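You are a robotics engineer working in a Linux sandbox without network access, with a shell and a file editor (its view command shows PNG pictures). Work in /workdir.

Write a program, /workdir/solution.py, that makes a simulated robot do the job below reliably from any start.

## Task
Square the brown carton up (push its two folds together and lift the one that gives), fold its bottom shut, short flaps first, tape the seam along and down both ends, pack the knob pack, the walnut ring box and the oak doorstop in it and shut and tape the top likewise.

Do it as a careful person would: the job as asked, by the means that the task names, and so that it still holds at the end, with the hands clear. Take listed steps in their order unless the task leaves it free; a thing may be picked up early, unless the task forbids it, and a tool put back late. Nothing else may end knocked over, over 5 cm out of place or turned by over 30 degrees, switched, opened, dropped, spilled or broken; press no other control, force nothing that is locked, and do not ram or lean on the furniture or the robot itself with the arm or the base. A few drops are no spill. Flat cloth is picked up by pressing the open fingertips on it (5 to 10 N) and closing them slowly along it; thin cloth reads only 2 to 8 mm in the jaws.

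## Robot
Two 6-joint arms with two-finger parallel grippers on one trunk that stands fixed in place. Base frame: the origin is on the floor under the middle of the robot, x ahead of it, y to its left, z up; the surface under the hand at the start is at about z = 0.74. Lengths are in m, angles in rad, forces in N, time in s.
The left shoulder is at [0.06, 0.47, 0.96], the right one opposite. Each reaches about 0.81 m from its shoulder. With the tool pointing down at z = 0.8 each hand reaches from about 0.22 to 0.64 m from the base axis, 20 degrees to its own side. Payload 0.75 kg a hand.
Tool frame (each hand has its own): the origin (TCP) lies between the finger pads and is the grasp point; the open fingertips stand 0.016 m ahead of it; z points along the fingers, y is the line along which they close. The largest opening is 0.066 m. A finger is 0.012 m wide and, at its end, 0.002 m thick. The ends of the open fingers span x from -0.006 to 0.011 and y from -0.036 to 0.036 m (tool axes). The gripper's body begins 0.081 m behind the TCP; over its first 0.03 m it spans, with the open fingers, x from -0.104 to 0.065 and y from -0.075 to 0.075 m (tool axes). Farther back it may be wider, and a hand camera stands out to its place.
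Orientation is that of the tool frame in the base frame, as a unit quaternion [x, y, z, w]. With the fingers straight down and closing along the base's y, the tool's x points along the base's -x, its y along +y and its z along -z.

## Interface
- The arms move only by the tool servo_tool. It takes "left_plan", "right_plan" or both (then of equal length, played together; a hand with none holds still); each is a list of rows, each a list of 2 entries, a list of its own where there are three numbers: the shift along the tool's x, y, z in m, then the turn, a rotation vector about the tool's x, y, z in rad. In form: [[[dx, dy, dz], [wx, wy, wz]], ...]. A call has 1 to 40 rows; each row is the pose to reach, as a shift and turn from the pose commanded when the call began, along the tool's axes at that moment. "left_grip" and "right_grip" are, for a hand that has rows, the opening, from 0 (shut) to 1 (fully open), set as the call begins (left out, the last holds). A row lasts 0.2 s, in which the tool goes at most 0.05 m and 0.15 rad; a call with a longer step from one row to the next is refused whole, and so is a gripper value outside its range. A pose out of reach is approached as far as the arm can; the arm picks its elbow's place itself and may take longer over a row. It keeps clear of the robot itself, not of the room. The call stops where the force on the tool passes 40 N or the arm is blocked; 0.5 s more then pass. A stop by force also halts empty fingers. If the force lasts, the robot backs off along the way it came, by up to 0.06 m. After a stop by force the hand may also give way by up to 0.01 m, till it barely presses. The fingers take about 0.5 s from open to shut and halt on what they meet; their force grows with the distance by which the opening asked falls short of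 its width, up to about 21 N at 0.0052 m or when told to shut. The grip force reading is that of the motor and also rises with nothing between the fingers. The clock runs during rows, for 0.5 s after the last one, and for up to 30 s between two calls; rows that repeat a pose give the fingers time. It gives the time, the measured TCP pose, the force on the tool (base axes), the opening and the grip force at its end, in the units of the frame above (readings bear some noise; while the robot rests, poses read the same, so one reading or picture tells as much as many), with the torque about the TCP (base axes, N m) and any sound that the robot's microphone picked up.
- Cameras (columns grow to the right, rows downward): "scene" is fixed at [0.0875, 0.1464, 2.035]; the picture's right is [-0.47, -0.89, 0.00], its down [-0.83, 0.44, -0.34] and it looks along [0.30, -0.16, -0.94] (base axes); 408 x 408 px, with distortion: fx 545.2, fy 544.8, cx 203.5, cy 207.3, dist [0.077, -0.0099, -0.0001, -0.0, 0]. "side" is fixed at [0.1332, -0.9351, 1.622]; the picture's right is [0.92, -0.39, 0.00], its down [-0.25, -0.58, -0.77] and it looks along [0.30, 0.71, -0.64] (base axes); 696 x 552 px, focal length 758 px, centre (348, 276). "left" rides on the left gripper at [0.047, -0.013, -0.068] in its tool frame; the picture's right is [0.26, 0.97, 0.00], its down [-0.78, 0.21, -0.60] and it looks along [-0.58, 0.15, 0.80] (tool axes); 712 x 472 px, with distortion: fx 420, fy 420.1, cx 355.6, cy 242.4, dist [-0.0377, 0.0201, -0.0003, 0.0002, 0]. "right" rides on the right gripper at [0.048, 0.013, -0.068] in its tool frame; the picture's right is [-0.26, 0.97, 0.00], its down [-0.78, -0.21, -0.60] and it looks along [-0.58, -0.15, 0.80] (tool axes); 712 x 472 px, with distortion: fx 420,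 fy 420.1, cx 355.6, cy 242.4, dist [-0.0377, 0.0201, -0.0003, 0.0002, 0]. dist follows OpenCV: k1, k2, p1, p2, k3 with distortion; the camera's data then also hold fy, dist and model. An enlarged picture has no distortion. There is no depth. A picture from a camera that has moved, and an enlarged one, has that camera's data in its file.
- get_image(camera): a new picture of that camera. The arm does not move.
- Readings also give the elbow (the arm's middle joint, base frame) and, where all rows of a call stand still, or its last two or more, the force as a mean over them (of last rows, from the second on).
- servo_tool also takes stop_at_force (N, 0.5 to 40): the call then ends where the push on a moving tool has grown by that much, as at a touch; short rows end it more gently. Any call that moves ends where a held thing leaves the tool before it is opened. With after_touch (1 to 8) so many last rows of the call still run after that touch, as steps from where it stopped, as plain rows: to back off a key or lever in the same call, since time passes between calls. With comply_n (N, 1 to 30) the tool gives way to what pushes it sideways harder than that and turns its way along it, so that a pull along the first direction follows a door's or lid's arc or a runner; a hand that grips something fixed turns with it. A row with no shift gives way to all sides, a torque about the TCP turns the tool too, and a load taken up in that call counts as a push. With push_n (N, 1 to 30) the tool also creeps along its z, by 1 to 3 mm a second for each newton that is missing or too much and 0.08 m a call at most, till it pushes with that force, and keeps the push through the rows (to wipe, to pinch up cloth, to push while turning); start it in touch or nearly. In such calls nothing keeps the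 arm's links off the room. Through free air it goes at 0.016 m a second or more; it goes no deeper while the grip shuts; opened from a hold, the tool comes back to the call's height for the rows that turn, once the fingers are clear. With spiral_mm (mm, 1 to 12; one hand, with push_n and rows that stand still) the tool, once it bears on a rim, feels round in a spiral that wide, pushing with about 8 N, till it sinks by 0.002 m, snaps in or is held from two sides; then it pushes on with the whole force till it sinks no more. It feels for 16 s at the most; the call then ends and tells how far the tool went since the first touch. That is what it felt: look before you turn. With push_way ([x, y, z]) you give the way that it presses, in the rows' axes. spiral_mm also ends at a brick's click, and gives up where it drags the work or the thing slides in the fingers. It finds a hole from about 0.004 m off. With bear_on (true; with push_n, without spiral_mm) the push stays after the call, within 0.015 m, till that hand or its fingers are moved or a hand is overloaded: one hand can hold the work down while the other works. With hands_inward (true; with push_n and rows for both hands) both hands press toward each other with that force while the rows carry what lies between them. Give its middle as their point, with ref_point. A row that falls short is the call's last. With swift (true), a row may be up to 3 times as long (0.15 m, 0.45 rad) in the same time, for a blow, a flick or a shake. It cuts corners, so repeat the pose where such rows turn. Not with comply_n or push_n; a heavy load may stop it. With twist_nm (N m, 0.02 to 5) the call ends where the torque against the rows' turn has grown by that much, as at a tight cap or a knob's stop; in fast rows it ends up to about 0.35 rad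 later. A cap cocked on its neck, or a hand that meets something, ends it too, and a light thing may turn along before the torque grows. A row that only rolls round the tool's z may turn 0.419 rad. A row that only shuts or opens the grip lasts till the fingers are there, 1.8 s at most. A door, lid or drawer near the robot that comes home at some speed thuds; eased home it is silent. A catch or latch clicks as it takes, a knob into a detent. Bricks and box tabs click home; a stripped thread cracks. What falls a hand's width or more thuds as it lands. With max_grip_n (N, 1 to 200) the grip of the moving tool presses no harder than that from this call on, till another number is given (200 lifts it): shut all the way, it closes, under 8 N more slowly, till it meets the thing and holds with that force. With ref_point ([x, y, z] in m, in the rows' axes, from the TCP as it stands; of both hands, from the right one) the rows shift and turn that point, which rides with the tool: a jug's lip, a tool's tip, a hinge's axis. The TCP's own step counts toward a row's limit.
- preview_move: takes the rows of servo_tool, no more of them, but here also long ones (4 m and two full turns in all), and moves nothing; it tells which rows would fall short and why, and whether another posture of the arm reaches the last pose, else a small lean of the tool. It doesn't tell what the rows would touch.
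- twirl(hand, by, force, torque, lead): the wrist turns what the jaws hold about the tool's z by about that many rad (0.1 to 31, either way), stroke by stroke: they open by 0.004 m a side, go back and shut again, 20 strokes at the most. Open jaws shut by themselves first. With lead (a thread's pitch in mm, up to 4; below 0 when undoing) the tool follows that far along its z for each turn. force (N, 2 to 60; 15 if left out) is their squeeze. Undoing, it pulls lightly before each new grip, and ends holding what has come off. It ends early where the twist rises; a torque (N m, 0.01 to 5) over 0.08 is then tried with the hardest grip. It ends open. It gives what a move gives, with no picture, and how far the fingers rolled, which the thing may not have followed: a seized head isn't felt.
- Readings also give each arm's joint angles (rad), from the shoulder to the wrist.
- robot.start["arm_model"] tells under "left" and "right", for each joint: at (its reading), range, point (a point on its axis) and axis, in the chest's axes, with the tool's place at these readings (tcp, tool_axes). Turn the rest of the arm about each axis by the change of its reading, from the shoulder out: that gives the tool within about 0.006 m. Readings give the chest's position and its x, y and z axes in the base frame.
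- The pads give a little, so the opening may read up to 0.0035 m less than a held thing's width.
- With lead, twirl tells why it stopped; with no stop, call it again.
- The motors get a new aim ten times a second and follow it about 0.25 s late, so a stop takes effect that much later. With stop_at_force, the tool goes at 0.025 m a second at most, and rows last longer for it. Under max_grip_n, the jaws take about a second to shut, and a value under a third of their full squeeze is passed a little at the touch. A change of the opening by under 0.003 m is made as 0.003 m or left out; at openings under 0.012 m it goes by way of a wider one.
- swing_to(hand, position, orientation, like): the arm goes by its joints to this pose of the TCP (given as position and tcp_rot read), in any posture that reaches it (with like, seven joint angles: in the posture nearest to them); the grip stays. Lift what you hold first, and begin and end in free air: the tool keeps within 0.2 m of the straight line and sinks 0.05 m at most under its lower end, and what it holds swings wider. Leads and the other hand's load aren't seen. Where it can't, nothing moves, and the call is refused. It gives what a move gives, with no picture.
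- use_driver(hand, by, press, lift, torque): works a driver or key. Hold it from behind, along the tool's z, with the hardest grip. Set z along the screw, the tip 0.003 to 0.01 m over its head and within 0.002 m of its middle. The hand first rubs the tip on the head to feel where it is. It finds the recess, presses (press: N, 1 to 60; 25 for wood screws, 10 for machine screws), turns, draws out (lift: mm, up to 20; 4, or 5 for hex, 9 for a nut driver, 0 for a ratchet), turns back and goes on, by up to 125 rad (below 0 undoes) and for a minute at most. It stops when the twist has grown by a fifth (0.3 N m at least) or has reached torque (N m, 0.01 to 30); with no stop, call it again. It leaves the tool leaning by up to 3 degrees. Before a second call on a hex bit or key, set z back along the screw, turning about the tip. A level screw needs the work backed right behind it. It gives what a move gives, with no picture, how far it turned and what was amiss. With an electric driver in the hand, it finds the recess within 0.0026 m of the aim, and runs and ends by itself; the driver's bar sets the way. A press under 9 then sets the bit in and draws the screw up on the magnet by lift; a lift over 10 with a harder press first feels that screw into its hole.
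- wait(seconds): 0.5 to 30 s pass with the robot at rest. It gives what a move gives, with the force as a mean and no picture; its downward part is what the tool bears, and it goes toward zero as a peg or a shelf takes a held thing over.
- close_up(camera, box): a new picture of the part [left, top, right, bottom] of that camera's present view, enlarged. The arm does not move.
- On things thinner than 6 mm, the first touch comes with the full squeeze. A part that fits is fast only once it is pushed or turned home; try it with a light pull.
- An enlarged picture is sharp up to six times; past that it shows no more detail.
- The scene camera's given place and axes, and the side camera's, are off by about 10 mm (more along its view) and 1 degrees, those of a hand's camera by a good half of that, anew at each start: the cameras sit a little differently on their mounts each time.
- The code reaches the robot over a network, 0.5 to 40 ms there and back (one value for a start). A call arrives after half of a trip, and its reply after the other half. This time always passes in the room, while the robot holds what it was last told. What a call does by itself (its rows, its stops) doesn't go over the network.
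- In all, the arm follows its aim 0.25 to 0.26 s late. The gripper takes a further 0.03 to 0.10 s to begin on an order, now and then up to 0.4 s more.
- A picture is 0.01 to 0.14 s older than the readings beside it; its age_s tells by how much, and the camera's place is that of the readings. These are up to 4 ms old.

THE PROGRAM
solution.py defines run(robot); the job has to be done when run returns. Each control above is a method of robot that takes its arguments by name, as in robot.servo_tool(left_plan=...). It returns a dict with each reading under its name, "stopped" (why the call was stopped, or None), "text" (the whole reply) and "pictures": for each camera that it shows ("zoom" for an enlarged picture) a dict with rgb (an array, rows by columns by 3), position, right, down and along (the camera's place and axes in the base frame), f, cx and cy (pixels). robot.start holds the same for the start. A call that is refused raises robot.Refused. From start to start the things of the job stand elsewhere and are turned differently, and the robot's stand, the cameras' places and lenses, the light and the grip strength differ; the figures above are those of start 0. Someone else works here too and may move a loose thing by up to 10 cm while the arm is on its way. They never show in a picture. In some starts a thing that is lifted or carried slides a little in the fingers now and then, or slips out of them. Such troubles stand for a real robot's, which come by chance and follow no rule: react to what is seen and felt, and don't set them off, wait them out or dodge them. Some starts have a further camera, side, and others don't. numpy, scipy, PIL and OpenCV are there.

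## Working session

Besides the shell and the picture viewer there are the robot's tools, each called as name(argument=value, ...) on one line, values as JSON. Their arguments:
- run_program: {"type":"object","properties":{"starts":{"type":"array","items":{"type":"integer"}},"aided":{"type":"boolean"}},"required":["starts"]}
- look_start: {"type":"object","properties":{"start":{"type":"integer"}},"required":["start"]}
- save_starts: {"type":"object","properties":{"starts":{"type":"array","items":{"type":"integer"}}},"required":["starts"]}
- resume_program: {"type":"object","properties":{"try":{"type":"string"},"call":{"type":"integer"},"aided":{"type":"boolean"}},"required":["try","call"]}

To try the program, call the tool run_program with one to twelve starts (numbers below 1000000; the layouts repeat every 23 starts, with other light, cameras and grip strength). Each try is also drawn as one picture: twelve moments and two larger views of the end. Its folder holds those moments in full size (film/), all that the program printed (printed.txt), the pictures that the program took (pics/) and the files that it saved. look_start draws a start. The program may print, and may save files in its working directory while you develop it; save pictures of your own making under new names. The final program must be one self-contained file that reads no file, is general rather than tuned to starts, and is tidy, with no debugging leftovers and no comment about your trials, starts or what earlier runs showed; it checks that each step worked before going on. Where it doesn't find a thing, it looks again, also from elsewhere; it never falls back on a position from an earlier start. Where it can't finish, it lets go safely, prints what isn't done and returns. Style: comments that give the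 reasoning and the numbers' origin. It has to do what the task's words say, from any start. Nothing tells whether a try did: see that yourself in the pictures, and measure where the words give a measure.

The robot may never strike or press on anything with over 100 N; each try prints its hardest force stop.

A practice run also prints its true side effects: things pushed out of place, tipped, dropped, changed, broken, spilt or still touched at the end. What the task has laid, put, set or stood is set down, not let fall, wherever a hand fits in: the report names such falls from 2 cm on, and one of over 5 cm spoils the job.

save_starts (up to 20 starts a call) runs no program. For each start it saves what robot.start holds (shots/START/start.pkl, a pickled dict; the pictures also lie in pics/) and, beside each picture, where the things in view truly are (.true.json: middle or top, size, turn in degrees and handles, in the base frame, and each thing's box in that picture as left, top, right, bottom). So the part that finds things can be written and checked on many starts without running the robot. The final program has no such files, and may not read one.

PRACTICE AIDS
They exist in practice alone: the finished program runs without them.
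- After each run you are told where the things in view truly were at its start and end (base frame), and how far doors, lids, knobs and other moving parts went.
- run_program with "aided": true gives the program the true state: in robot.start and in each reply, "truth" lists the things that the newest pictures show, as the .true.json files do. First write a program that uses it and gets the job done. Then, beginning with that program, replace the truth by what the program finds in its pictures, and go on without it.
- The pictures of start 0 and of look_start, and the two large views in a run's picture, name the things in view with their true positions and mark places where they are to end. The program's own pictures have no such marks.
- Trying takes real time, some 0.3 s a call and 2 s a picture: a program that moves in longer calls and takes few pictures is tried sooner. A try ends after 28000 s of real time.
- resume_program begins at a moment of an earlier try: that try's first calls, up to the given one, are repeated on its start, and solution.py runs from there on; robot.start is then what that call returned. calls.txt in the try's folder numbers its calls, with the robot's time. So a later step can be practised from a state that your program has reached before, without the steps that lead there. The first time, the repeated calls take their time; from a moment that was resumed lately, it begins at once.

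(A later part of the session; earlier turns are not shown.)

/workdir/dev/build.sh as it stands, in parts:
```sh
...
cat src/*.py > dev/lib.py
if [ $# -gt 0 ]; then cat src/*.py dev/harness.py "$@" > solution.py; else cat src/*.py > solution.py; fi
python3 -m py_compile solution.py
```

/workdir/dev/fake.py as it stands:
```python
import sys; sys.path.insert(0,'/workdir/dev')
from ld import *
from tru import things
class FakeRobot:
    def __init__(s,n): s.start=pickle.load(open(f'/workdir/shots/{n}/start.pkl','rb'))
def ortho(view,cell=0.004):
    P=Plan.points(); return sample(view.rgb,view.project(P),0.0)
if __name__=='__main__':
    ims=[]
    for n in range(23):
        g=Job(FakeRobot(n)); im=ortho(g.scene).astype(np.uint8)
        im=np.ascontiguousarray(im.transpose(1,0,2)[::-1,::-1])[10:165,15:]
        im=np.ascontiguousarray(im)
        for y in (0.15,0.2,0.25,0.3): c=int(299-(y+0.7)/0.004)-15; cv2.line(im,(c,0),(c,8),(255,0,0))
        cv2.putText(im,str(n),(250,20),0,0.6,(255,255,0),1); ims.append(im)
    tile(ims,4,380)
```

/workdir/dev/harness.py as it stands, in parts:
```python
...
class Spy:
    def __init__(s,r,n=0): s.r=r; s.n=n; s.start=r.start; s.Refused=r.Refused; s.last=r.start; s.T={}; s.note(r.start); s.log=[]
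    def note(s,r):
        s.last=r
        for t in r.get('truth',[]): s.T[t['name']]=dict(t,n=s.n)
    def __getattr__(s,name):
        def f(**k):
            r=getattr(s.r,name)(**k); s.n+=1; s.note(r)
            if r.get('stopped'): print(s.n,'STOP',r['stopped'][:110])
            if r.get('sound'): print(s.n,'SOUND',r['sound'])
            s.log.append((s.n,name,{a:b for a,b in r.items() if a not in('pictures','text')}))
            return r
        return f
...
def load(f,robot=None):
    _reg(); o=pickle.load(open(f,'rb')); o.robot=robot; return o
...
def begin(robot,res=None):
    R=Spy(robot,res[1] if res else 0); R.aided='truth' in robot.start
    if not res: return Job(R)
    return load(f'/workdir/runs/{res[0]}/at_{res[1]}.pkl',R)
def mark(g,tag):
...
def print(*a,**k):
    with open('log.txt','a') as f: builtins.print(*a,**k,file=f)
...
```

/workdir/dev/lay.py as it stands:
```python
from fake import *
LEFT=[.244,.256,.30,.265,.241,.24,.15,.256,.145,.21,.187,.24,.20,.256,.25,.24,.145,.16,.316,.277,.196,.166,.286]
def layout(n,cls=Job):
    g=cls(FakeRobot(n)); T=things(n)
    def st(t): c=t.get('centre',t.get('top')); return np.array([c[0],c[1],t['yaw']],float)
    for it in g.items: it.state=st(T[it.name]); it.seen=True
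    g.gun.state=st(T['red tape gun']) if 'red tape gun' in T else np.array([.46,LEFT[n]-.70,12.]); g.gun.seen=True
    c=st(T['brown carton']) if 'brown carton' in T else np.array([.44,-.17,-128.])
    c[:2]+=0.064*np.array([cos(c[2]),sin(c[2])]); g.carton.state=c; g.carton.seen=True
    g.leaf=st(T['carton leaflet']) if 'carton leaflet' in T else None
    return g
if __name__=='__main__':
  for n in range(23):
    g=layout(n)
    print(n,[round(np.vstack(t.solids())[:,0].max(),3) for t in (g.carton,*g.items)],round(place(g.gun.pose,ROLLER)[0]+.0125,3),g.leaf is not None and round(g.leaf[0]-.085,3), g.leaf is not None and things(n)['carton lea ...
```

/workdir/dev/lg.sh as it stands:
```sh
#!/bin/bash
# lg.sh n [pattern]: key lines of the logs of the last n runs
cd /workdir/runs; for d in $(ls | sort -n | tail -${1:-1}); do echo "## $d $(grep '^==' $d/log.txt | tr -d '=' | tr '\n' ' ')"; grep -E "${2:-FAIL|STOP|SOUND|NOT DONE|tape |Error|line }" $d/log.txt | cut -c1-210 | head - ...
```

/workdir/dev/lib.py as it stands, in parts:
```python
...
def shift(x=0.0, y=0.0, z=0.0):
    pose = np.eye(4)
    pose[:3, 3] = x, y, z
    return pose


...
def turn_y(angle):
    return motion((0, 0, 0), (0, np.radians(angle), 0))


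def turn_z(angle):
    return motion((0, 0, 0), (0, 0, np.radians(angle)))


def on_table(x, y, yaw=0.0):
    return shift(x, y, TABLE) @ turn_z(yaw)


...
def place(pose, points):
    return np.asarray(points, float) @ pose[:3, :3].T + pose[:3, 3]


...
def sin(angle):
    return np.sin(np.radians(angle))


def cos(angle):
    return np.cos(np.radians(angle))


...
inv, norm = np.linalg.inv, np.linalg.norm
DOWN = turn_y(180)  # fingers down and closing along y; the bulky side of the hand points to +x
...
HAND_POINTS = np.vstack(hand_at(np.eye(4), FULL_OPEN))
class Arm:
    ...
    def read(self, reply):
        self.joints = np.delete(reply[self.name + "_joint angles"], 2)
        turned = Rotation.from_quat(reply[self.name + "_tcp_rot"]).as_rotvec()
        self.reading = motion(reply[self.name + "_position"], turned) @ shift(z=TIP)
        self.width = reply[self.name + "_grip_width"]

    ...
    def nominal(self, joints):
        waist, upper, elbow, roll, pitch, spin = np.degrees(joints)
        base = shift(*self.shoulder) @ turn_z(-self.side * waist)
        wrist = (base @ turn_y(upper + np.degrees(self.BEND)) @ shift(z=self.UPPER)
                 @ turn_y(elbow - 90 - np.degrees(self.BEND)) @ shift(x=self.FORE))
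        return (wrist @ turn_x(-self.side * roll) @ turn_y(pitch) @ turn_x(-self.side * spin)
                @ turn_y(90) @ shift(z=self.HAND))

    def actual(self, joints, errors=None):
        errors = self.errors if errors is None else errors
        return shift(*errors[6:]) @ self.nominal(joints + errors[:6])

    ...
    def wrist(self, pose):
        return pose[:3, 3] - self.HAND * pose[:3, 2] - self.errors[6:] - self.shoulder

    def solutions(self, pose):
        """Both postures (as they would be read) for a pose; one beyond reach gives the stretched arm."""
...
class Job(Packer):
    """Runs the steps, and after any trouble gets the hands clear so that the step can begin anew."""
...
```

run_program(starts=[13,1,4,0,18,2], aided=true)

```text
start 13: the program ran to its end; ended at 1447 s after 796 calls; force stops 0; side effects: none; picture: runs/088_start13/film.png
truly, at the start (base frame, m): brown carton middle [0.39, -0.09, 0.742], turned -90.0 degrees; knob pack middle [0.55, 0.005, 0.756], turned 97.0 degrees; brown carton inside top [0.348, -0.09, 0.808], turned -90.0 degrees; walnut ring box middle [0.393, 0.183, 0.759], turned 20.0 degrees; oak doorstop middle [0.466, 0.117, 0.757], turned 88.0 degrees; brown carton front bottom flap middle [0.309, -0.09, 0.742], turned to 0.0 degrees (shut 90.0, open 0.0); brown carton left bottom flap middle [0.313, -0.06, 0.748], turned to 0.0 degrees (shut 90.0, open 0.0); brown carton back bottom flap middle [0.309, -0.22, 0.75], turned to 0.0 degrees (shut 90.0, open 0.0); brown carton left wall middle [0.39, -0.06, 0.748], turned to 2.0 degrees (shut 90.0, open 0.0); brown carton back wall middle [0.39, -0.22, 0.75], turned to 178.0 degrees (shut 90.0, open 0.0); brown carton left top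 flap middle [0.467, -0.06, 0.748], turned to 0.0 degrees (shut 90.0, open 0.0); brown carton front top flap middle [0.471, -0.09, 0.742], turned to 0.0 degrees (shut 90.0, open 0.0); brown carton back top flap middle [0.471, -0.22, 0.75], turned to 0.0 degrees (shut 90.0, open 0.0); red tape gun middle [0.434, -0.461, 0.769], turned 10.0 degrees; carton leaflet middle [0.719, -0.155, 0.873], turned -90.0 degrees
truly, at the end (base frame, m): brown carton middle [0.327, -0.098, 0.79], turned 142.0 degrees; knob pack middle [0.405, -0.086, 0.763], turned 53.0 degrees; brown carton inside top [0.368, -0.045, 0.748], turned 142.0 degrees; walnut ring box middle [0.382, -0.017, 0.762], turned -37.0 degrees; oak doorstop middle [0.317, -0.014, 0.764], turned -124.0 degrees; red tape gun middle [0.439, -0.456, 0.769], turned 11.0 degrees
truly, parts that move: brown carton front bottom flap turns from 90 (shut) to 0 (open) degrees: 0 at the start, -0.7 to 90.4 on the way, 90 at the end; brown carton left bottom flap turns from 90 (shut) to 0 (open) degrees: 0 at the start, -11.8 to 148 on the way, 89.6 at the end; brown carton back bottom flap turns from 90 (shut) to 0 (open) degrees: 0 at the start, 0 to 90.4 on the way, 90 at the end; brown carton left wall turns from 90 (shut) to 0 (open) degrees: 2 at the start, 2 to 135 on the way, 87.4 at the end; brown carton back wall turns from 90 (shut) to 0 (open) degrees: 178 at the start, 45 to 178 on the way, 92.6 at the end; brown carton left top flap turns from 90 (shut) to 0 (open) degrees: 0 at the start, 0 to 144.5 on the way, 89.9 at the end; brown carton front top flap turns from 90 (shut) to 0 (open) degrees: 0 at the start, -0.9 to 90.4 on the way, 90.2 at the end; brown carton back top flap turns from 90 (shut) to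 0 (open) degrees: 0 at the start, -2.3 to 89.3 on the way, 89.2 at the end

start 1: the program ran to its end; ended at 849 s after 443 calls; force stops 0; side effects: none; picture: runs/088_start1/film.png
truly, at the start (base frame, m): brown carton middle [0.457, -0.094, 0.742], turned -110.0 degrees; knob pack middle [0.571, 0.137, 0.756], turned 24.0 degrees; brown carton inside top [0.417, -0.079, 0.808], turned -110.0 degrees; walnut ring box middle [0.362, 0.078, 0.759], turned 71.0 degrees; oak doorstop middle [0.395, 0.205, 0.757], turned -154.0 degrees; brown carton back bottom flap middle [0.335, -0.187, 0.75], turned to 0.0 degrees (shut 90.0, open 0.0); brown carton back wall middle [0.412, -0.216, 0.75], turned to 178.0 degrees (shut 90.0, open 0.0); brown carton right bottom flap middle [0.329, -0.217, 0.744], turned to -0.0 degrees (shut 90.0, open 0.0); brown carton right wall middle [0.401, -0.244, 0.744], turned to 2.0 degrees (shut 90.0, open 0.0); brown carton left bottom flap middle [0.394, -0.039, 0.748], turned to 0.0 degrees (shut 90.0, open 0.0); brown carton back top flap middle [0.488, -0.244, 0.75], turned to 0.0 degrees (shut 90.0, open 0.0); brown carton front bottom flap middle [0.38, -0.066, 0.742], turned to 0.0 degrees (shut 90.0, open 0.0); brown carton right top flap middle [0.474, -0.271, 0.744], turned to -0.0 degrees (shut 90.0, open 0.0); brown carton left wall middle [0.467, -0.066, 0.748], turned to 2.0 degrees (shut 90.0, open 0.0); brown carton front top flap middle [0.533, -0.122, 0.742], turned to 0.0 degrees (shut 90.0, open 0.0); brown carton left top flap middle [0.54, -0.092, 0.748], turned to 0.0 degrees (shut 90.0, open 0.0)
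truly, at the end (base frame, m): brown carton middle [0.309, -0.021, 0.854], turned -87.0 degrees; knob pack middle [0.584, -0.287, 0.756], turned -149.0 degrees; brown carton inside top [0.376, -0.018, 0.896], turned -87.0 degrees; walnut ring box middle [0.607, -0.368, 0.759], turned -62.0 degrees; oak doorstop middle [0.524, 0.216, 0.757], turned 1.0 degrees; red tape gun middle [0.425, -0.424, 0.769], turned 10.0 degrees
truly, parts that move: brown carton back bottom flap turns from 90 (shut) to 0 (open) degrees: 0 at the start, 0 to 1.2 on the way, 0.4 at the end; brown carton back wall turns from 90 (shut) to 0 (open) degrees: 178 at the start, 45 to 178 on the way, 92.8 at the end; brown carton right bottom flap turns from 90 (shut) to 0 (open) degrees: -0 at the start, -13.2 to 148.4 on the way, 89.8 at the end; brown carton right wall turns from 90 (shut) to 0 (open) degrees: 2 at the start, 2 to 135 on the way, 87.2 at the end; brown carton left bottom flap turns from 90 (shut) to 0 (open) degrees: 0 at the start, -9.8 to 146.8 on the way, 88.7 at the end; brown carton back top flap turns from 90 (shut) to 0 (open) degrees: 0 at the start, -0.9 to 1.4 on the way, 0.6 at the end; brown carton front bottom flap turns from 90 (shut) to 0 (open) degrees: 0 at the start, 0 to 0.2 on the way, 0.2 at the end; brown carton right top flap turns from 90 (shut) to 0 (open) degrees: -0 at the start, -0 to -0 on the way, 0 at the end

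start 4: the program ran to its end; ended at 1552 s after 911 calls; force stops 1, the hardest at 40 N; side effects: parcel right is still touched; picture: runs/088_start4/film.png
truly, at the start (base frame, m): brown carton middle [0.466, -0.102, 0.742], turned -105.0 degrees; knob pack middle [0.434, 0.086, 0.756], turned 160.0 degrees; brown carton inside top [0.426, -0.091, 0.808], turned -105.0 degrees; walnut ring box middle [0.313, -0.013, 0.759], turned -89.0 degrees; oak doorstop middle [0.51, 0.171, 0.757], turned 7.0 degrees; brown carton back bottom flap middle [0.354, -0.206, 0.75], turned to 0.0 degrees (shut 90.0, open 0.0); brown carton back wall middle [0.432, -0.227, 0.75], turned to 178.0 degrees (shut 90.0, open 0.0); brown carton left bottom flap middle [0.4, -0.052, 0.748], turned to 0.0 degrees (shut 90.0, open 0.0); brown carton back top flap middle [0.511, -0.249, 0.75], turned to 0.0 degrees (shut 90.0, open 0.0); brown carton front bottom flap middle [0.388, -0.08, 0.742], turned to 0.0 degrees (shut 90.0, open 0.0); brown carton left wall middle [0.474, -0.073, 0.748], turned to 2.0 degrees (shut 90.0, open 0.0); brown carton front top flap middle [0.545, -0.123, 0.742], turned to 0.0 degrees (shut 90.0, open 0.0); brown carton left top flap middle [0.549, -0.093, 0.748], turned to 0.0 degrees (shut 90.0, open 0.0); red tape gun middle [0.458, -0.458, 0.769], turned 14.0 degrees; carton leaflet middle [0.751, -0.161, 0.873], turned -92.0 degrees
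truly, at the end (base frame, m): brown carton middle [0.255, -0.012, 0.79], turned 147.0 degrees; knob pack middle [0.331, 0.003, 0.763], turned 56.0 degrees; brown carton inside top [0.291, 0.044, 0.748], turned 147.0 degrees; walnut ring box middle [0.302, 0.071, 0.763], turned -33.0 degrees; oak doorstop middle [0.24, 0.075, 0.764], turned -123.0 degrees; red tape gun middle [0.468, -0.456, 0.769], turned 15.0 degrees
truly, parts that move: brown carton back bottom flap turns from 90 (shut) to 0 (open) degrees: 0 at the start, 0 to 90.4 on the way, 89.9 at the end; brown carton back wall turns from 90 (shut) to 0 (open) degrees: 178 at the start, 45 to 178 on the way, 92.6 at the end; brown carton left bottom flap turns from 90 (shut) to 0 (open) degrees: 0 at the start, -13.4 to 146.5 on the way, 89.6 at the end; brown carton back top flap turns from 90 (shut) to 0 (open) degrees: 0 at the start, -0.2 to 89.5 on the way, 89 at the end; brown carton front bottom flap turns from 90 (shut) to 0 (open) degrees: 0 at the start, 0 to 90.4 on the way, 89.9 at the end; brown carton left wall turns from 90 (shut) to 0 (open) degrees: 2 at the start, 2 to 135 on the way, 87.4 at the end; brown carton front top flap turns from 90 (shut) to 0 (open) degrees: 0 at the start, -0.4 to 90.4 on the way, 90.2 at the end; brown carton left top flap turns from 90 (shut) to 0 (open) degrees: 0 at the start, 0 to 145.4 on the way, 89.8 at the end

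start 0: the program ran to its end; ended at 1457 s after 845 calls; force stops 0; side effects: none; picture: runs/088_start0/film.png
truly, at the start (base frame, m): brown carton middle [0.391, -0.112, 0.742], turned -2.0 degrees; knob pack middle [0.325, 0.195, 0.756], turned -173.0 degrees; brown carton inside top [0.39, -0.154, 0.808], turned -2.0 degrees; walnut ring box middle [0.596, 0.178, 0.759], turned -127.0 degrees; oak doorstop middle [0.393, 0.102, 0.757], turned 30.0 degrees; brown carton left bottom flap middle [0.359, -0.188, 0.748], turned to 0.0 degrees (shut 90.0, open 0.0); brown carton front bottom flap middle [0.388, -0.193, 0.742], turned to 0.0 degrees (shut 90.0, open 0.0); brown carton left wall middle [0.361, -0.111, 0.748], turned to 2.0 degrees (shut 90.0, open 0.0); brown carton back bottom flap middle [0.518, -0.197, 0.75], turned to 0.0 degrees (shut 90.0, open 0.0); brown carton left top flap middle [0.364, -0.033, 0.748], turned to 0.0 degrees (shut 90.0, open 0.0); brown carton back wall middle [0.521, -0.116, 0.75], turned to 178.0 degrees (shut 90.0, open 0.0); brown carton front top flap middle [0.394, -0.03, 0.742], turned to 0.0 degrees (shut 90.0, open 0.0); brown carton right bottom flap middle [0.549, -0.194, 0.744], turned to -0.0 degrees (shut 90.0, open 0.0); brown carton back top flap middle [0.524, -0.035, 0.75], turned to 0.0 degrees (shut 90.0, open 0.0); red tape gun middle [0.455, -0.46, 0.769], turned 14.0 degrees; carton leaflet middle [0.754, -0.148, 0.873], turned -90.0 degrees
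truly, at the end (base frame, m): brown carton middle [0.317, -0.095, 0.79], turned 141.0 degrees; knob pack middle [0.395, -0.085, 0.763], turned 52.0 degrees; brown carton inside top [0.359, -0.043, 0.748], turned 141.0 degrees; walnut ring box middle [0.336, -0.065, 0.764], turned 141.0 degrees; oak doorstop middle [0.308, -0.007, 0.764], turned -129.0 degrees; red tape gun middle [0.463, -0.451, 0.769], turned 17.0 degrees
truly, parts that move: brown carton left bottom flap turns from 90 (shut) to 0 (open) degrees: 0 at the start, -11.7 to 147.7 on the way, 89.7 at the end; brown carton front bottom flap turns from 90 (shut) to 0 (open) degrees: 0 at the start, 0 to 90.4 on the way, 90 at the end; brown carton left wall turns from 90 (shut) to 0 (open) degrees: 2 at the start, 2 to 135 on the way, 88.2 at the end; brown carton back bottom flap turns from 90 (shut) to 0 (open) degrees: 0 at the start, 0 to 90.4 on the way, 90 at the end; brown carton left top flap turns from 90 (shut) to 0 (open) degrees: 0 at the start, 0 to 145.3 on the way, 90 at the end; brown carton back wall turns from 90 (shut) to 0 (open) degrees: 178 at the start, 45 to 178 on the way, 91.8 at the end; brown carton front top flap turns from 90 (shut) to 0 (open) degrees: 0 at the start, -1.2 to 90.4 on the way, 90.1 at the end; brown carton right bottom flap turns from 90 (shut) to 0 (open) degrees: -0 at the start, -9.3 to 147.8 on the way, 89.7 at the end

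start 18: the program ran to its end; ended at 323 s after 172 calls; force stops 0; side effects: parcel ring box on the floor; parcel ring box was dropped, not set down; picture: runs/088_start18/film.png
truly, at the start (base frame, m): brown carton middle [0.341, -0.097, 0.742], turned -21.0 degrees; knob pack middle [0.433, 0.049, 0.756], turned 142.0 degrees; brown carton inside top [0.326, -0.136, 0.808], turned -21.0 degrees; walnut ring box middle [0.32, 0.132, 0.759], turned 68.0 degrees; oak doorstop middle [0.469, 0.224, 0.757], turned -31.0 degrees; brown carton left top flap middle [0.342, -0.014, 0.748], turned to 0.0 degrees (shut 90.0, open 0.0); brown carton front top flap middle [0.371, -0.021, 0.742], turned to 0.0 degrees (shut 90.0, open 0.0); brown carton left bottom flap middle [0.285, -0.158, 0.748], turned to 0.0 degrees (shut 90.0, open 0.0); brown carton front bottom flap middle [0.312, -0.173, 0.742], turned to 0.0 degrees (shut 90.0, open 0.0); brown carton back top flap middle [0.492, -0.069, 0.75], turned to 0.0 degrees (shut 90.0, open 0.0); brown carton left wall middle [0.313, -0.086, 0.748], turned to 2.0 degrees (shut 90.0, open 0.0); brown carton back bottom flap middle [0.433, -0.22, 0.75], turned to 0.0 degrees (shut 90.0, open 0.0); brown carton back wall middle [0.462, -0.145, 0.75], turned to 178.0 degrees (shut 90.0, open 0.0); brown carton right bottom flap middle [0.462, -0.228, 0.744], turned to -0.0 degrees (shut 90.0, open 0.0); red tape gun middle [0.423, -0.367, 0.769], turned 3.0 degrees; carton leaflet middle [0.71, -0.093, 0.873], turned -87.0 degrees
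truly, at the end (base frame, m): brown carton middle [0.341, -0.097, 0.742], turned -21.0 degrees; knob pack middle [0.433, 0.049, 0.756], turned 142.0 degrees; brown carton inside top [0.326, -0.136, 0.808], turned -21.0 degrees; walnut ring box middle [0.446, -0.681, 0.027], turned 58.0 degrees; oak doorstop middle [0.469, 0.224, 0.757], turned -31.0 degrees; red tape gun middle [0.423, -0.367, 0.769], turned 3.0 degrees
truly, parts that move: brown carton left top flap turns from 90 (shut) to 0 (open) degrees: 0 at the start, 0 to 0 on the way, 0 at the end; brown carton front top flap turns from 90 (shut) to 0 (open) degrees: 0 at the start, 0 to 0 on the way, 0 at the end; brown carton left bottom flap turns from 90 (shut) to 0 (open) degrees: 0 at the start, 0 to 0 on the way, 0 at the end; brown carton front bottom flap turns from 90 (shut) to 0 (open) degrees: 0 at the start, 0 to 0 on the way, 0 at the end; brown carton back top flap turns from 90 (shut) to 0 (open) degrees: 0 at the start, 0 to 0 on the way, 0 at the end; brown carton left wall turns from 90 (shut) to 0 (open) degrees: 2 at the start, 2 to 2 on the way, 2 at the end; brown carton back bottom flap turns from 90 (shut) to 0 (open) degrees: 0 at the start, 0 to 0 on the way, 0 at the end; brown carton back wall turns from 90 (shut) to 0 (open) degrees: 178 at the start, 178 to 178 on the way, 178 at the end

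start 2: the program ran to its end; ended at 400 s after 192 calls; force stops 3, the hardest at 46 N; side effects: none; picture: runs/088_start2/film.png
truly, at the start (base frame, m): brown carton middle [0.352, -0.09, 0.742], turned -94.0 degrees; knob pack middle [0.533, 0.064, 0.756], turned 8.0 degrees; brown carton inside top [0.31, -0.087, 0.808], turned -94.0 degrees; walnut ring box middle [0.395, 0.084, 0.759], turned -30.0 degrees; oak doorstop middle [0.358, 0.196, 0.757], turned 122.0 degrees; brown carton left wall middle [0.354, -0.06, 0.748], turned to 2.0 degrees (shut 90.0, open 0.0); brown carton back wall middle [0.343, -0.219, 0.75], turned to 178.0 degrees (shut 90.0, open 0.0); brown carton left bottom flap middle [0.277, -0.054, 0.748], turned to 0.0 degrees (shut 90.0, open 0.0); brown carton front bottom flap middle [0.271, -0.084, 0.742], turned to 0.0 degrees (shut 90.0, open 0.0); brown carton back bottom flap middle [0.261, -0.214, 0.75], turned to 0.0 degrees (shut 90.0, open 0.0); brown carton left top flap middle [0.431, -0.065, 0.748], turned to 0.0 degrees (shut 90.0, open 0.0); brown carton front top flap middle [0.433, -0.096, 0.742], turned to 0.0 degrees (shut 90.0, open 0.0); brown carton right wall middle [0.34, -0.25, 0.744], turned to 2.0 degrees (shut 90.0, open 0.0); brown carton back top flap middle [0.424, -0.225, 0.75], turned to 0.0 degrees (shut 90.0, open 0.0); brown carton right bottom flap middle [0.263, -0.244, 0.744], turned to -0.0 degrees (shut 90.0, open 0.0); brown carton right top flap middle [0.418, -0.255, 0.744], turned to -0.0 degrees (shut 90.0, open 0.0)
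truly, at the end (base frame, m): knob pack middle [0.54, 0.217, 0.756], turned -1.0 degrees; brown carton inside top [0.319, -0.084, 0.808], turned -95.0 degrees; walnut ring box middle [0.558, -0.345, 0.759], turned -149.0 degrees; oak doorstop middle [0.358, 0.196, 0.757], turned 122.0 degrees
truly, parts that move: brown carton left wall turns from 90 (shut) to 0 (open) degrees: 2 at the start, 2 to 2 on the way, 2 at the end; brown carton back wall turns from 90 (shut) to 0 (open) degrees: 178 at the start, 178 to 178 on the way, 178 at the end; brown carton left bottom flap turns from 90 (shut) to 0 (open) degrees: 0 at the start, 0 to 0 on the way, 0 at the end; brown carton front bottom flap turns from 90 (shut) to 0 (open) degrees: 0 at the start, 0 to 0.2 on the way, 0.2 at the end; brown carton back bottom flap turns from 90 (shut) to 0 (open) degrees: 0 at the start, 0 to 0 on the way, 0 at the end; brown carton left top flap turns from 90 (shut) to 0 (open) degrees: 0 at the start, 0 to 0 on the way, 0 at the end; brown carton front top flap turns from 90 (shut) to 0 (open) degrees: 0 at the start, 0 to 0.1 on the way, 0.1 at the end; brown carton right wall turns from 90 (shut) to 0 (open) degrees: 2 at the start, 2 to 2 on the way, 2 at the end
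```

```bash
cd /workdir; dev/lg.sh 6 "FAIL|STOP|SOUND|NOT DONE|tape [01]|Error|line |hold seat.*0.02[0-9]'\]" 16
```

```text
## 088_start0  cal 53  survey 88  square 214  stand 241  bottom 521  over 556  knob 610  doorstop 651  ring 687  top 844 
345 hold seat [  0   0   4   0 -16   0] 0.78 ['0.065', '0.022']
345 FAIL shut>seal>lay_tape>roll>settle>follow : the right arm does not reach [ 0.604 -0.202  1.043]
387 FAIL shut>seal>fold_long_flaps>fold_along : the flaps jam
448 hold seat [  1   0   6   0 -16   0] 0.74 ['0.066', '0.022']
521 tape 1.00 [40. 60.]
787 hold seat [  1   0   3   0 -15   0] 0.79 ['0.066', '0.022']
844 tape 1.00 [70. 55.]
## 088_start1  cal 49  survey 86  square 249  stand 275 
330 FAIL shut>seal>fold_long_flaps>close_in>plan>turn_by_flap>close_in : the carton is not where the hands go for it
387 FAIL shut>seal>fold_long_flaps>close_in>plan>turn_by_flap>close_in : the carton is not where the hands go for it
439 FAIL shut>seal>fold_long_flaps>close_in>plan>turn_by_flap>close_in : the carton is not where the hands go for it
NOT DONE bottom
## 088_start13  cal 50  survey 87  square 255  stand 282  bottom 447  over 481  knob 532  doorstop 595  ring 629  top 794 
148 FAIL set_aside>pick>check_hold : the walnut ring box is not in the hand
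388 hold seat [ 3  0  1 -1  4 -1] 0.77 ['0.066', '0.022']
447 tape 1.00 [60. 60.]
547 FAIL set_aside>set_down>approach>swing>bend_over>f>call : it found no way there; nothing moved
735 hold seat [ 1  0  2  0 12  0] 0.71 ['0.066', '0.022']
794 tape 1.00 [70. 70.]
## 088_start18  cal 52  survey 87 
134 FAIL square_up>drag>close_in>plan>make_room>rearrange>find : the walnut ring box is not to be seen
152 FAIL square_up>drag>close_in>plan>make_room>rearrange>find : the walnut ring box is not to be seen
170 FAIL square_up>drag>close_in>plan>make_room>rearrange>find : the walnut ring box is not to be seen
NOT DONE square
## 088_start2  cal 53  survey 94 
154 STOP stopped in row 3 (right hand): the force on the tool passed its limit at 46 N (the readings are from after the
154 FAIL square_up>drag>settle : stopped in row 3 (right hand): the force on the tool passed its limit at 46 N (the readings are from
170 STOP stopped in row 4 (right hand): the force on the tool passed its limit at 46 N (the readings are from after the
170 FAIL square_up>drag>settle : stopped in row 4 (right hand): the force on the tool passed its limit at 46 N (the readings are from
187 STOP stopped in row 4 (right hand): the force on the tool passed its limit at 40 N (the readings are from after the
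187 FAIL square_up>drag>settle : stopped in row 4 (right hand): the force on the tool passed its limit at 40 N (the readings are from
NOT DONE square
## 088_start4  cal 52  survey 93  square 226  stand 253  bottom 424  over 538  knob 598  doorstop 632  ring 667 
186 STOP stopped in row 2 (right hand): the force on the tool passed its limit at 40 N (the readings are from after the
186 FAIL square_up>square>fold : stopped in row 2 (right hand): the force on the tool passed its limit at 40 N (the readings are from
360 hold seat [ 5  0  2 -1 19 -1] 0.76 ['0.066', '0.022']
424 tape 1.00 [55. 60.]
474 FAIL turn_over>close_in>plan>turn_by_walls : the carton does not turn
773 hold seat [ 6  0  1  0 14 -1] 0.81 ['0.066', '0.022']
794 FAIL shut>seal>lay_tape>roll : row 15 (row 15: the arm can't take that pose from this posture; short by 0.009 m and 0.017 rad)
823 FAIL shut>seal>fold_long_flaps>fold_along : the flaps jam
871 hold seat [ 5  0  2  0 16  0] 0.78 ['0.066', '0.022']
894 FAIL shut>seal>lay_tape>roll : row 2 (row 2: joint 4, 6 at its end (1 is at the shoulder); short by 0.003 m and 0.07 rad)
897 FAIL let_go let_go>park>swing the right arm ended in another posture
NOT DONE top
```

```bash
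cd /workdir/runs; sed -n '/== survey/,/^134/p' 088_start18/log.txt | cut -c1-150; echo; sed -n '/^14[0-9]/,/^156/p' 088_start2/log.txt | cut -c1-150; echo; sed -n '/^31[0-9]/,/^330/p' 088_start1/log.txt | cut -c1-150; ls 088_start18 | grep -E "see_1[0-3]|shot" | tr '\n' ' '; cat ../dev/mm.py
```

```text
== survey 87
88 see carton [ 401 -122] [-22] 0.92 1.00 | ([0.341, -0.097], -21.0)
90 see carton [ 401 -122] [-22] 0.91 1.00 | ([0.341, -0.097], -21.0)
92 see knob p [432  47] [-38] 1.00 1.00 | ([0.433, 0.049], 142.0)
93 see oak do [468 222] [-31] 1.00 1.00 | ([0.469, 0.224], -31.0)
94 see walnut [319 131] [-22] 1.00 1.00 | ([0.32, 0.132], 68.0)
95 see walnut [319 131] [-22] 0.99 1.00 | ([0.32, 0.132], 68.0)
97 see walnut [320 132] [-22] 0.98 1.00 | ([0.32, 0.132], 68.0)
110 hold seat [ 1  0  2  0 -1  0] 0.98 ['0.000', '0.053']
112 hold seat [0 0 0 0 0 0] 0.84 ['0.000', '0.053']
121 see knob p [432  47] [-38] 1.00 1.00 | ([0.433, 0.049], 142.0)
122 see oak do [468 222] [-31] 1.00 1.00 | ([0.469, 0.224], -31.0)
123 see walnut [ 550 -640] [0] 0.24 1.00 | ([0.446, -0.681], 58.0)
125 see walnut [661  32] [-1] 0.34 1.00 | ([0.446, -0.681], 58.0)
128 see walnut [ 542 -394] [-3] 0.43 0.70 | ([0.446, -0.681], 58.0)
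131 see walnut [ 549 -390] [-19] 0.38 0.62 | ([0.446, -0.681], 58.0)
134 see walnut [673  57] [-17] 0.57 0.62 | ([0.446, -0.681], 58.0)

145 see knob p [540 223] [0] 1.00 1.00 | ([0.54, 0.217], -1.0)
146 see oak do [359 200] [123] 0.96 1.00 | ([0.358, 0.196], 122.0)
147 see walnut [ 564 -339] [-148] 0.95 1.00 | ([0.558, -0.345], -149.0)
151 see carton [ 353 -151] [-93] 0.90 0.47 | ([0.352, -0.09], -94.0)
154 STOP stopped in row 3 (right hand): the force on the tool passed its limit at 46 N (the readings are from after the
154 PLAY stopped in row 3 (right hand): the force on the tool passed its limit at 46 N (the readings are from after the stop); the commande
154 FAIL square_up>drag>settle : stopped in row 3 (right hand): the force on the tool passed its limit at 46 N (the readings are from
Trouble: stopped in row 3 (right hand): the force on the tool passed its limit at 46 N (the readings are from after the stop); the commanded pose is n
159 see carton [ 354 -151] [-94] 0.78 1.00 | ([0.354, -0.09], -94.0)
161 see carton [ 354 -151] [-94] 0.79 1.00 | ([0.354, -0.09], -94.0)
163 see knob p [540 223] [0] 1.00 1.00 | ([0.54, 0.217], -1.0)
164 see oak do [359 200] [123] 0.96 1.00 | ([0.358, 0.196], 122.0)
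165 see walnut [ 564 -339] [-148] 0.98 1.00 | ([0.558, -0.345], -149.0)
167 see carton [ 355 -151] [-94] 0.93 0.46 | ([0.354, -0.09], -94.0)
170 STOP stopped in row 4 (right hand): the force on the tool passed its limit at 46 N (the readings are from after the
170 PLAY stopped in row 4 (right hand): the force on the tool passed its limit at 46 N (the readings are from after the stop); the commande
170 FAIL square_up>drag>settle : stopped in row 4 (right hand): the force on the tool passed its limit at 46 N (the readings are from
Trouble: stopped in row 4 (right hand): the force on the tool passed its limit at 46 N (the readings are from after the stop); the commanded pose is n
175 see carton [ 357 -150] [-94] 0.80 1.00 | ([0.357, -0.089], -95.0)
177 see carton [ 357 -150] [-94] 0.80 1.00 | ([0.357, -0.089], -95.0)
179 see knob p [540 223] [0] 0.98 1.00 | ([0.54, 0.217], -1.0)
180 see oak do [359 200] [123] 0.94 1.00 | ([0.358, 0.196], 122.0)
181 see walnut [ 564 -339] [-148] 0.95 1.00 | ([0.558, -0.345], -149.0)
183 see carton [ 357 -150] [-94] 0.93 0.45 | ([0.357, -0.089], -95.0)
187 STOP stopped in row 4 (right hand): the force on the tool passed its limit at 40 N (the readings are from after the
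187 PLAY stopped in row 4 (right hand): the force on the tool passed its limit at 40 N (the readings are from after the stop); the commande
187 FAIL square_up>drag>settle : stopped in row 4 (right hand): the force on the tool passed its limit at 40 N (the readings are from
Trouble: stopped in row 4 (right hand): the force on the tool passed its limit at 40 N (the readings are from after the stop); the commanded pose is n
NOT DONE square

310 creased : 311 -28 854 -86 90 W None  | l 1 1 3 w0 | r 2 1 2 w0
311 see carton [379 -31] [-87   3  72  74   2  -1] 0.93 1.00 | ([0.311, -0.028], -86.0)
312 see knob p [ 580 -293] [-150] 1.00 1.00 | ([0.584, -0.287], -149.0)
313 see oak do [530 212] [0] 1.00 1.00 | ([0.524, 0.216], 1.0)
314 see walnut [ 602 -374] [-152] 0.99 1.00 | ([0.607, -0.368], -62.0)
316 see carton [380 -30] [-87   4  72  74   2   3] 0.93 0.08 | ([0.311, -0.028], -86.0)
318 see carton [379 -31] [-87   3  64  68   2  -1] 0.94 1.00 | ([0.311, -0.028], -86.0)
320 see carton [379 -31] [-87   4  64  68   2   2] 0.96 0.08 | ([0.311, -0.028], -86.0)
322 see carton [379 -31] [-87   3  58  64   2  -1] 0.96 1.00 | ([0.311, -0.028], -86.0)
324 see carton [381 -30] [-86   4  58  64   2   2] 0.93 0.08 | ([0.311, -0.028], -86.0)
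326 see carton [379 -31] [-87   3  54  62   2  -1] 0.95 1.00 | ([0.311, -0.028], -86.0)
328 see carton [380 -30] [-86   4  54  62   2   2] 0.96 0.08 | ([0.311, -0.028], -86.0)
330 see carton [379 -31] [-87   3  52  61   2   0] 0.95 1.00 | ([0.311, -0.028], -86.0)
see_121_0.jpg see_122_0.jpg see_123_0.jpg see_125_0.jpg see_128_0.jpg see_131_0.jpg see_134_0.jpg see_136_0.jpg see_138_0.jpg shot_135_0.jpg shot_153_0.jpg shot_171_0.jpg import sys,glob,cv2,numpy as np
# mm.py cols width globs...   (globs relative to runs/)
cols,w=int(sys.argv[1]),int(sys.argv[2]); fs=[f for p in sys.argv[3:] for f in sorted(glob.glob('/workdir/runs/'+p))]
ims=[cv2.imread(f) for f in fs]; h=max(int(w*i.shape[0]/i.shape[1]) for i in ims); out=[]
for f,i in zip(fs,ims):
    r=cv2.resize(i,(w,int(w*i.shape[0]/i.shape[1])),interpolation=cv2.INTER_AREA); c=np.zeros((h,w,3),np.uint8); c[:len(r)]=r
    cv2.putText(c,f.split('/')[3][4:]+' '+f.split('/')[-1][:12],(3,h-6),0,0.45,(0,255,255),1); out.append(c)
out+=[out[0]*0]*(-len(out)%cols)
cv2.imwrite('/workdir/dev/m.png',np.vstack([np.hstack(out[i:i+cols]) for i in range(0,len(out),cols)])); print(len(fs))
```

```bash
cd /workdir; python3 dev/mm.py 3 420 '088_start18/see_123_0.jpg' '088_start18/shot_135_0.jpg' '088_start2/see_151_0.jpg' '088_start2/shot_155_0.jpg' '088_start1/see_316_0.jpg' '088_start4/shot_475_0.jpg'; grep -E "^15[2-4] " runs/088_start2/calls.txt | cut -c1-200; grep -A22 "^== bottom" runs/088_start4/log.txt | cut -c1-120
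```

```text
6
152 339.5 s servo_tool
153 340.8 s servo_tool
154 342.0 s servo_tool
== bottom 424
425 see carton [363 -44] [-35   3  81  79  57  62] 0.86 1.00 | ([0.325, -0.096], -34.0)
426 see knob p [561 104] [0] 0.99 1.00 | ([0.563, 0.108], -179.0)
427 see oak do [509 168] [6] 0.98 1.00 | ([0.51, 0.171], 7.0)
428 see walnut [ 629 -387] [59] 0.98 1.00 | ([0.634, -0.383], -30.0)
431 see carton [363 -44] [-35   3  75  71  55  60] 0.82 1.00 | ([0.325, -0.096], -34.0)
440 see carton [352 -31] [ 1  3 86 87 58 64] 0.80 1.00 | ([0.353, -0.096], 1.0)
441 see knob p [561 104] [0] 1.00 1.00 | ([0.563, 0.108], -179.0)
442 see oak do [509 168] [6] 0.99 1.00 | ([0.51, 0.171], 7.0)
443 see walnut [ 629 -387] [59] 0.96 1.00 | ([0.634, -0.383], -30.0)
445 see carton [347 -31] [ 1  1 83 74 38 47] 0.79 1.00 | ([0.353, -0.096], 1.0)
452 see carton [353 -29] [ 1  2 87 86 60 69] 0.76 1.00 | ([0.352, -0.093], 1.0)
453 see knob p [561 104] [0] 0.99 1.00 | ([0.563, 0.108], -179.0)
454 see oak do [509 168] [6] 0.99 1.00 | ([0.51, 0.171], 7.0)
455 see walnut [ 629 -387] [59] 0.95 1.00 | ([0.634, -0.383], -30.0)
457 see carton [347 -29] [ 1  1 84 72 39 48] 0.81 1.00 | ([0.352, -0.093], 1.0)
464 see carton [353 -30] [ 0  2 85 82 57 65] 0.83 1.00 | ([0.353, -0.095], 1.0)
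465 see knob p [561 104] [0] 0.99 1.00 | ([0.563, 0.108], -179.0)
466 see oak do [509 168] [6] 0.99 1.00 | ([0.51, 0.171], 7.0)
467 see walnut [ 629 -387] [59] 1.00 1.00 | ([0.634, -0.383], -30.0)
469 see carton [348 -30] [ 1  1 82 69 34 46] 0.80 1.00 | ([0.353, -0.095], 1.0)
474 FAIL turn_over>close_in>plan>turn_by_walls : the carton does not turn
Trouble: the carton does not turn
```

View /workdir/dev/m.png

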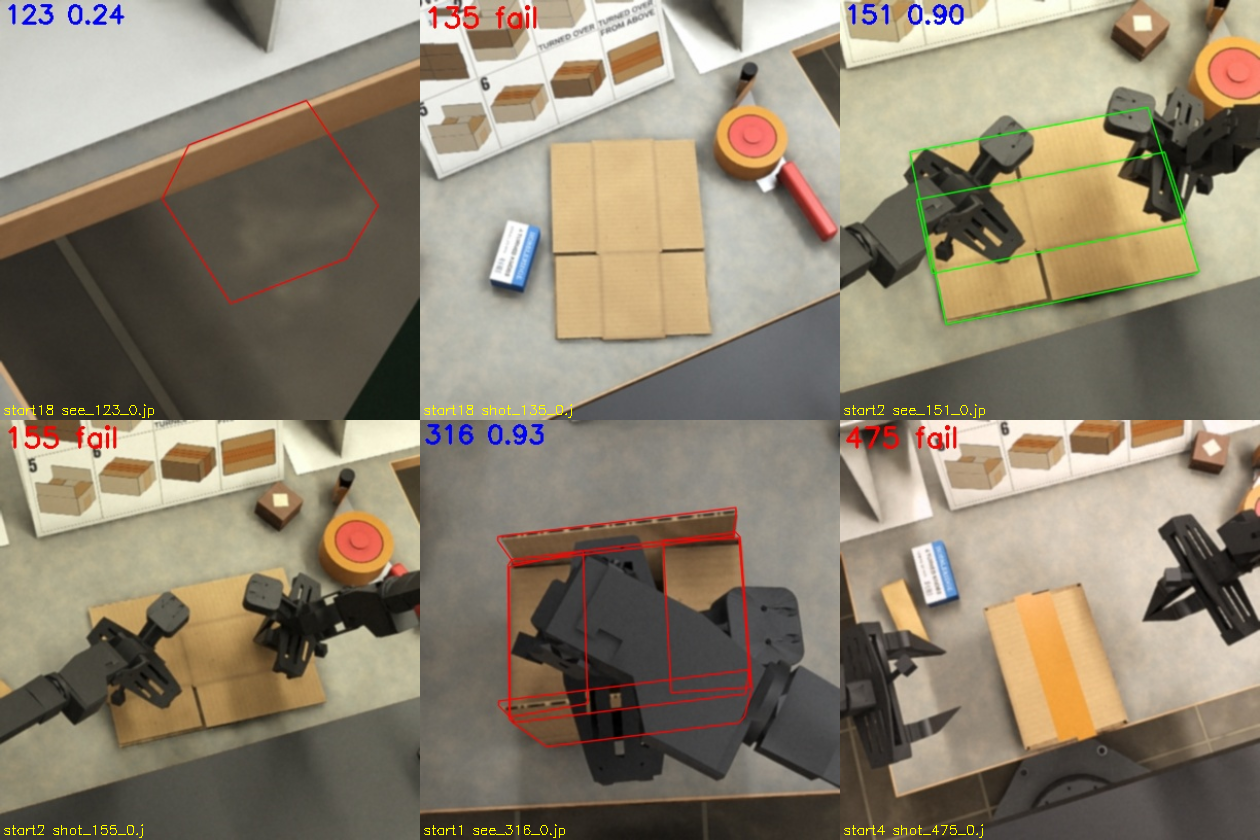

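```bash
cd /workdir/dev; cat >> harness.py <<'E'
def _trace(s,name,k,r):
    g=getattr(s,'g',None)
    with open('trace.txt','a') as f:
        fr=[x.name for x in traceback.extract_stack()[::-1] if x.name not in('play','move','stay','_dplay','_tplay','f','_trace','<dictcomp>','<genexpr>')][:2]
        o=[str(s.n),name[:5],'<'.join(fr)]
        if g and name=='servo_tool':
            for h in g.arms:
                if h.name+'_plan' in k:
                    j=np.delete(r[h.name+'_joint angles'],2); p=h.actual(j)[:3,3]
                    o.append(f"{h.name[0]} {(p*1e3).round().astype(int)} c{((h.command[:3,3]-h.nominal(j)[:3,3])*1e3).round().astype(int)} F{np.round(r[h.name+'_wrist_force']).astype(int)} w{r[h.name+'_grip_width']*1e3:.0f}")
        for t in r.get('truth',[]):
            if t['name'] in('brown carton','knob pack','walnut ring box','oak doorstop','red tape gun'):
                old=s.T.get(t['name']); c=np.array(t['centre'])
                if old is None or norm(c-old['centre'])>0.008: o.append(f"[{t['name'].split()[-1]} {(c*1e3).round().astype(int)} {t['yaw']:.0f} t{t.get('tilt',0):.0f}]")
        builtins.print(' '.join(' '.join(o).split()).replace('[ ','['),file=f)
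E
python3 - <<'E'
s=open('harness.py').read()
s=s.replace("r=getattr(s.r,name)(**k); s.n+=1; s.note(r)","r=getattr(s.r,name)(**k); s.n+=1; _trace(s,name,k,r); s.note(r)")
s=s.replace("s.T={}; s.note(r.start); s.log=[]","s.T={}; s.note(r.start); s.g=None").replace("            s.log.append((s.n,name,{a:b for a,b in r.items() if a not in('pictures','text')}))\n","")
s=s.replace("""    if not res: return Job(R)
    return load(f'/workdir/runs/{res[0]}/at_{res[1]}.pkl',R)""","""    R.g=load(f'/workdir/runs/{res[0]}/at_{res[1]}.pkl',R) if res else Job(R)
    return R.g""")
open('harness.py','w').write(s)
E
cat > y3.py <<'E'
from lay import *
g=layout(13,Job); arm=g.right
print(arm.limits[:3].round(2).tolist())
for gx,gy,yaw in [(.36,-.46,10),(.41,-.54,15),(.42,-.37,3),(.43,-.46,10),(.5,-.44,15),(.56,-.44,15)]:
    G=on_table(gx,gy,yaw); o=[]
    for inc,hang in [(0,0),(15,38),(20,38),(38,38),(60,38)]:
        P=G@shift(.2*(1-cos(inc)),0,.2*sin(inc))@shift(-.046,-.017,.03)@turn_y(inc-hang)@shift(z=-.01)@turn_z(180)@DOWN
        q=min(arm.solutions(P),key=lambda q:abs(q[3])); pts=place(P,HAND_POINTS)
        o.append('%d d%.0f %s pl%.0f'%(inc,norm(arm.wrist(P))*1e3,' '.join('%.1f'%x for x in q[1:]),np.minimum(0.2-pts[:,0],0.836-pts[:,2]).max()*1e3))
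    print(gx,' | '.join(o))
E
python3 y3.py; grep -h -E "hold seat.*0.02[0-9]'\]" ../runs/08[5-8]*/log.txt | wc -l; grep -B3 -A12 "^148 FAIL" ../runs/088_start13/log.txt | cut -c1-120
```

```text
[[-3.03, 3.03], [-1.8, 1.2], [0.05, 3.09]]
0.36 0 d258 0.2 2.5 0.0 0.5 2.9 pl-37 | 15 d194 -0.1 2.7 0.6 0.2 2.2 pl-32 | 20 d221 -0.1 2.6 0.2 0.4 2.7 pl-62 | 38 d330 -0.0 2.2 0.0 1.0 2.9 pl-118 | 60 d466 0.3 1.6 -0.1 1.6 3.0 pl-199
0.41 0 d325 0.3 2.2 0.0 0.6 2.6 pl-44 | 15 d271 0.1 2.4 0.7 0.4 1.8 pl-32 | 20 d293 0.1 2.3 0.4 0.5 2.2 pl-62 | 38 d387 0.1 2.0 0.0 1.0 2.6 pl-160 | 60 d514 0.5 1.3 -0.1 1.7 2.8 pl-243
0.42 0 d325 0.3 2.2 0.0 0.6 -2.9 pl-49 | 15 d258 0.1 2.5 -0.4 0.2 -2.5 pl-32 | 20 d285 0.0 2.4 -0.2 0.4 -2.8 pl-62 | 38 d392 0.2 1.9 0.0 1.1 -3.0 pl-160 | 60 d529 0.5 1.2 0.0 1.8 -3.0 pl-250
0.43 0 d328 0.3 2.2 0.0 0.6 2.9 pl-61 | 15 d262 0.1 2.4 0.4 0.3 2.5 pl-38 | 20 d288 0.1 2.4 0.2 0.4 2.7 pl-62 | 38 d395 0.2 1.9 0.0 1.1 2.9 pl-160 | 60 d531 0.5 1.2 -0.1 1.8 3.0 pl-250
0.5 0 d400 0.5 1.9 0.0 0.7 2.9 pl-134 | 15 d333 0.2 2.2 0.4 0.4 2.5 pl-93 | 20 d358 0.2 2.1 0.2 0.5 2.7 pl-106 | 38 d462 0.4 1.6 0.0 1.2 2.9 pl-174 | 60 d599 0.9 0.5 -0.1 2.1 2.9 pl-276
0.56 0 d460 0.6 1.6 0.0 0.9 2.9 pl-194 | 15 d393 0.4 1.9 0.3 0.5 2.6 pl-153 | 20 d417 0.4 1.8 0.2 0.6 2.7 pl-166 | 38 d520 0.6 1.3 0.0 1.3 2.9 pl-234 | 60 d656 1.0 0.4 -0.1 2.1 2.9 pl-336
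11
138 see walnut [390 185] [20] 0.91 1.00 | ([0.393, 0.183], 20.0)
139 see walnut [391 185] [20] 0.91 1.00 | ([0.393, 0.183], 20.0)
141 see walnut [391 186] [20] 1.00 0.67 | ([0.393, 0.183], 20.0)
148 FAIL set_aside>pick>check_hold : the walnut ring box is not in the hand
Trouble: the walnut ring box is not in the hand
151 see knob p [548   7] [-83] 0.94 1.00 | ([0.55, 0.005], 97.0)
152 see oak do [536 225] [-1] 0.95 1.00 | ([0.537, 0.223], -1.0)
154 see walnut [315 160] [20] 0.99 1.00 | ([0.318, 0.158], 20.0)
155 see knob p [548   7] [-83] 0.92 1.00 | ([0.55, 0.005], 97.0)
157 see knob p [548   8] [-83] 1.00 0.65 | ([0.55, 0.005], 97.0)
164 hold seat [-1  1  4  0 -3  1] 0.86 ['0.048', '0.000']
168 hold seat [ 0 -1  0  1  2  0] 0.97 ['0.048', '0.000']
174 see knob p [537 139] [-1] 0.97 1.00 | ([0.54, 0.137], 180.0)
175 see oak do [536 225] [-1] 0.99 1.00 | ([0.537, 0.223], -1.0)
176 see walnut [315 160] [20] 0.97 1.00 | ([0.318, 0.158], 20.0)
177 see knob p [537 139] [-1] 1.00 1.00 | ([0.54, 0.137], 180.0)
```

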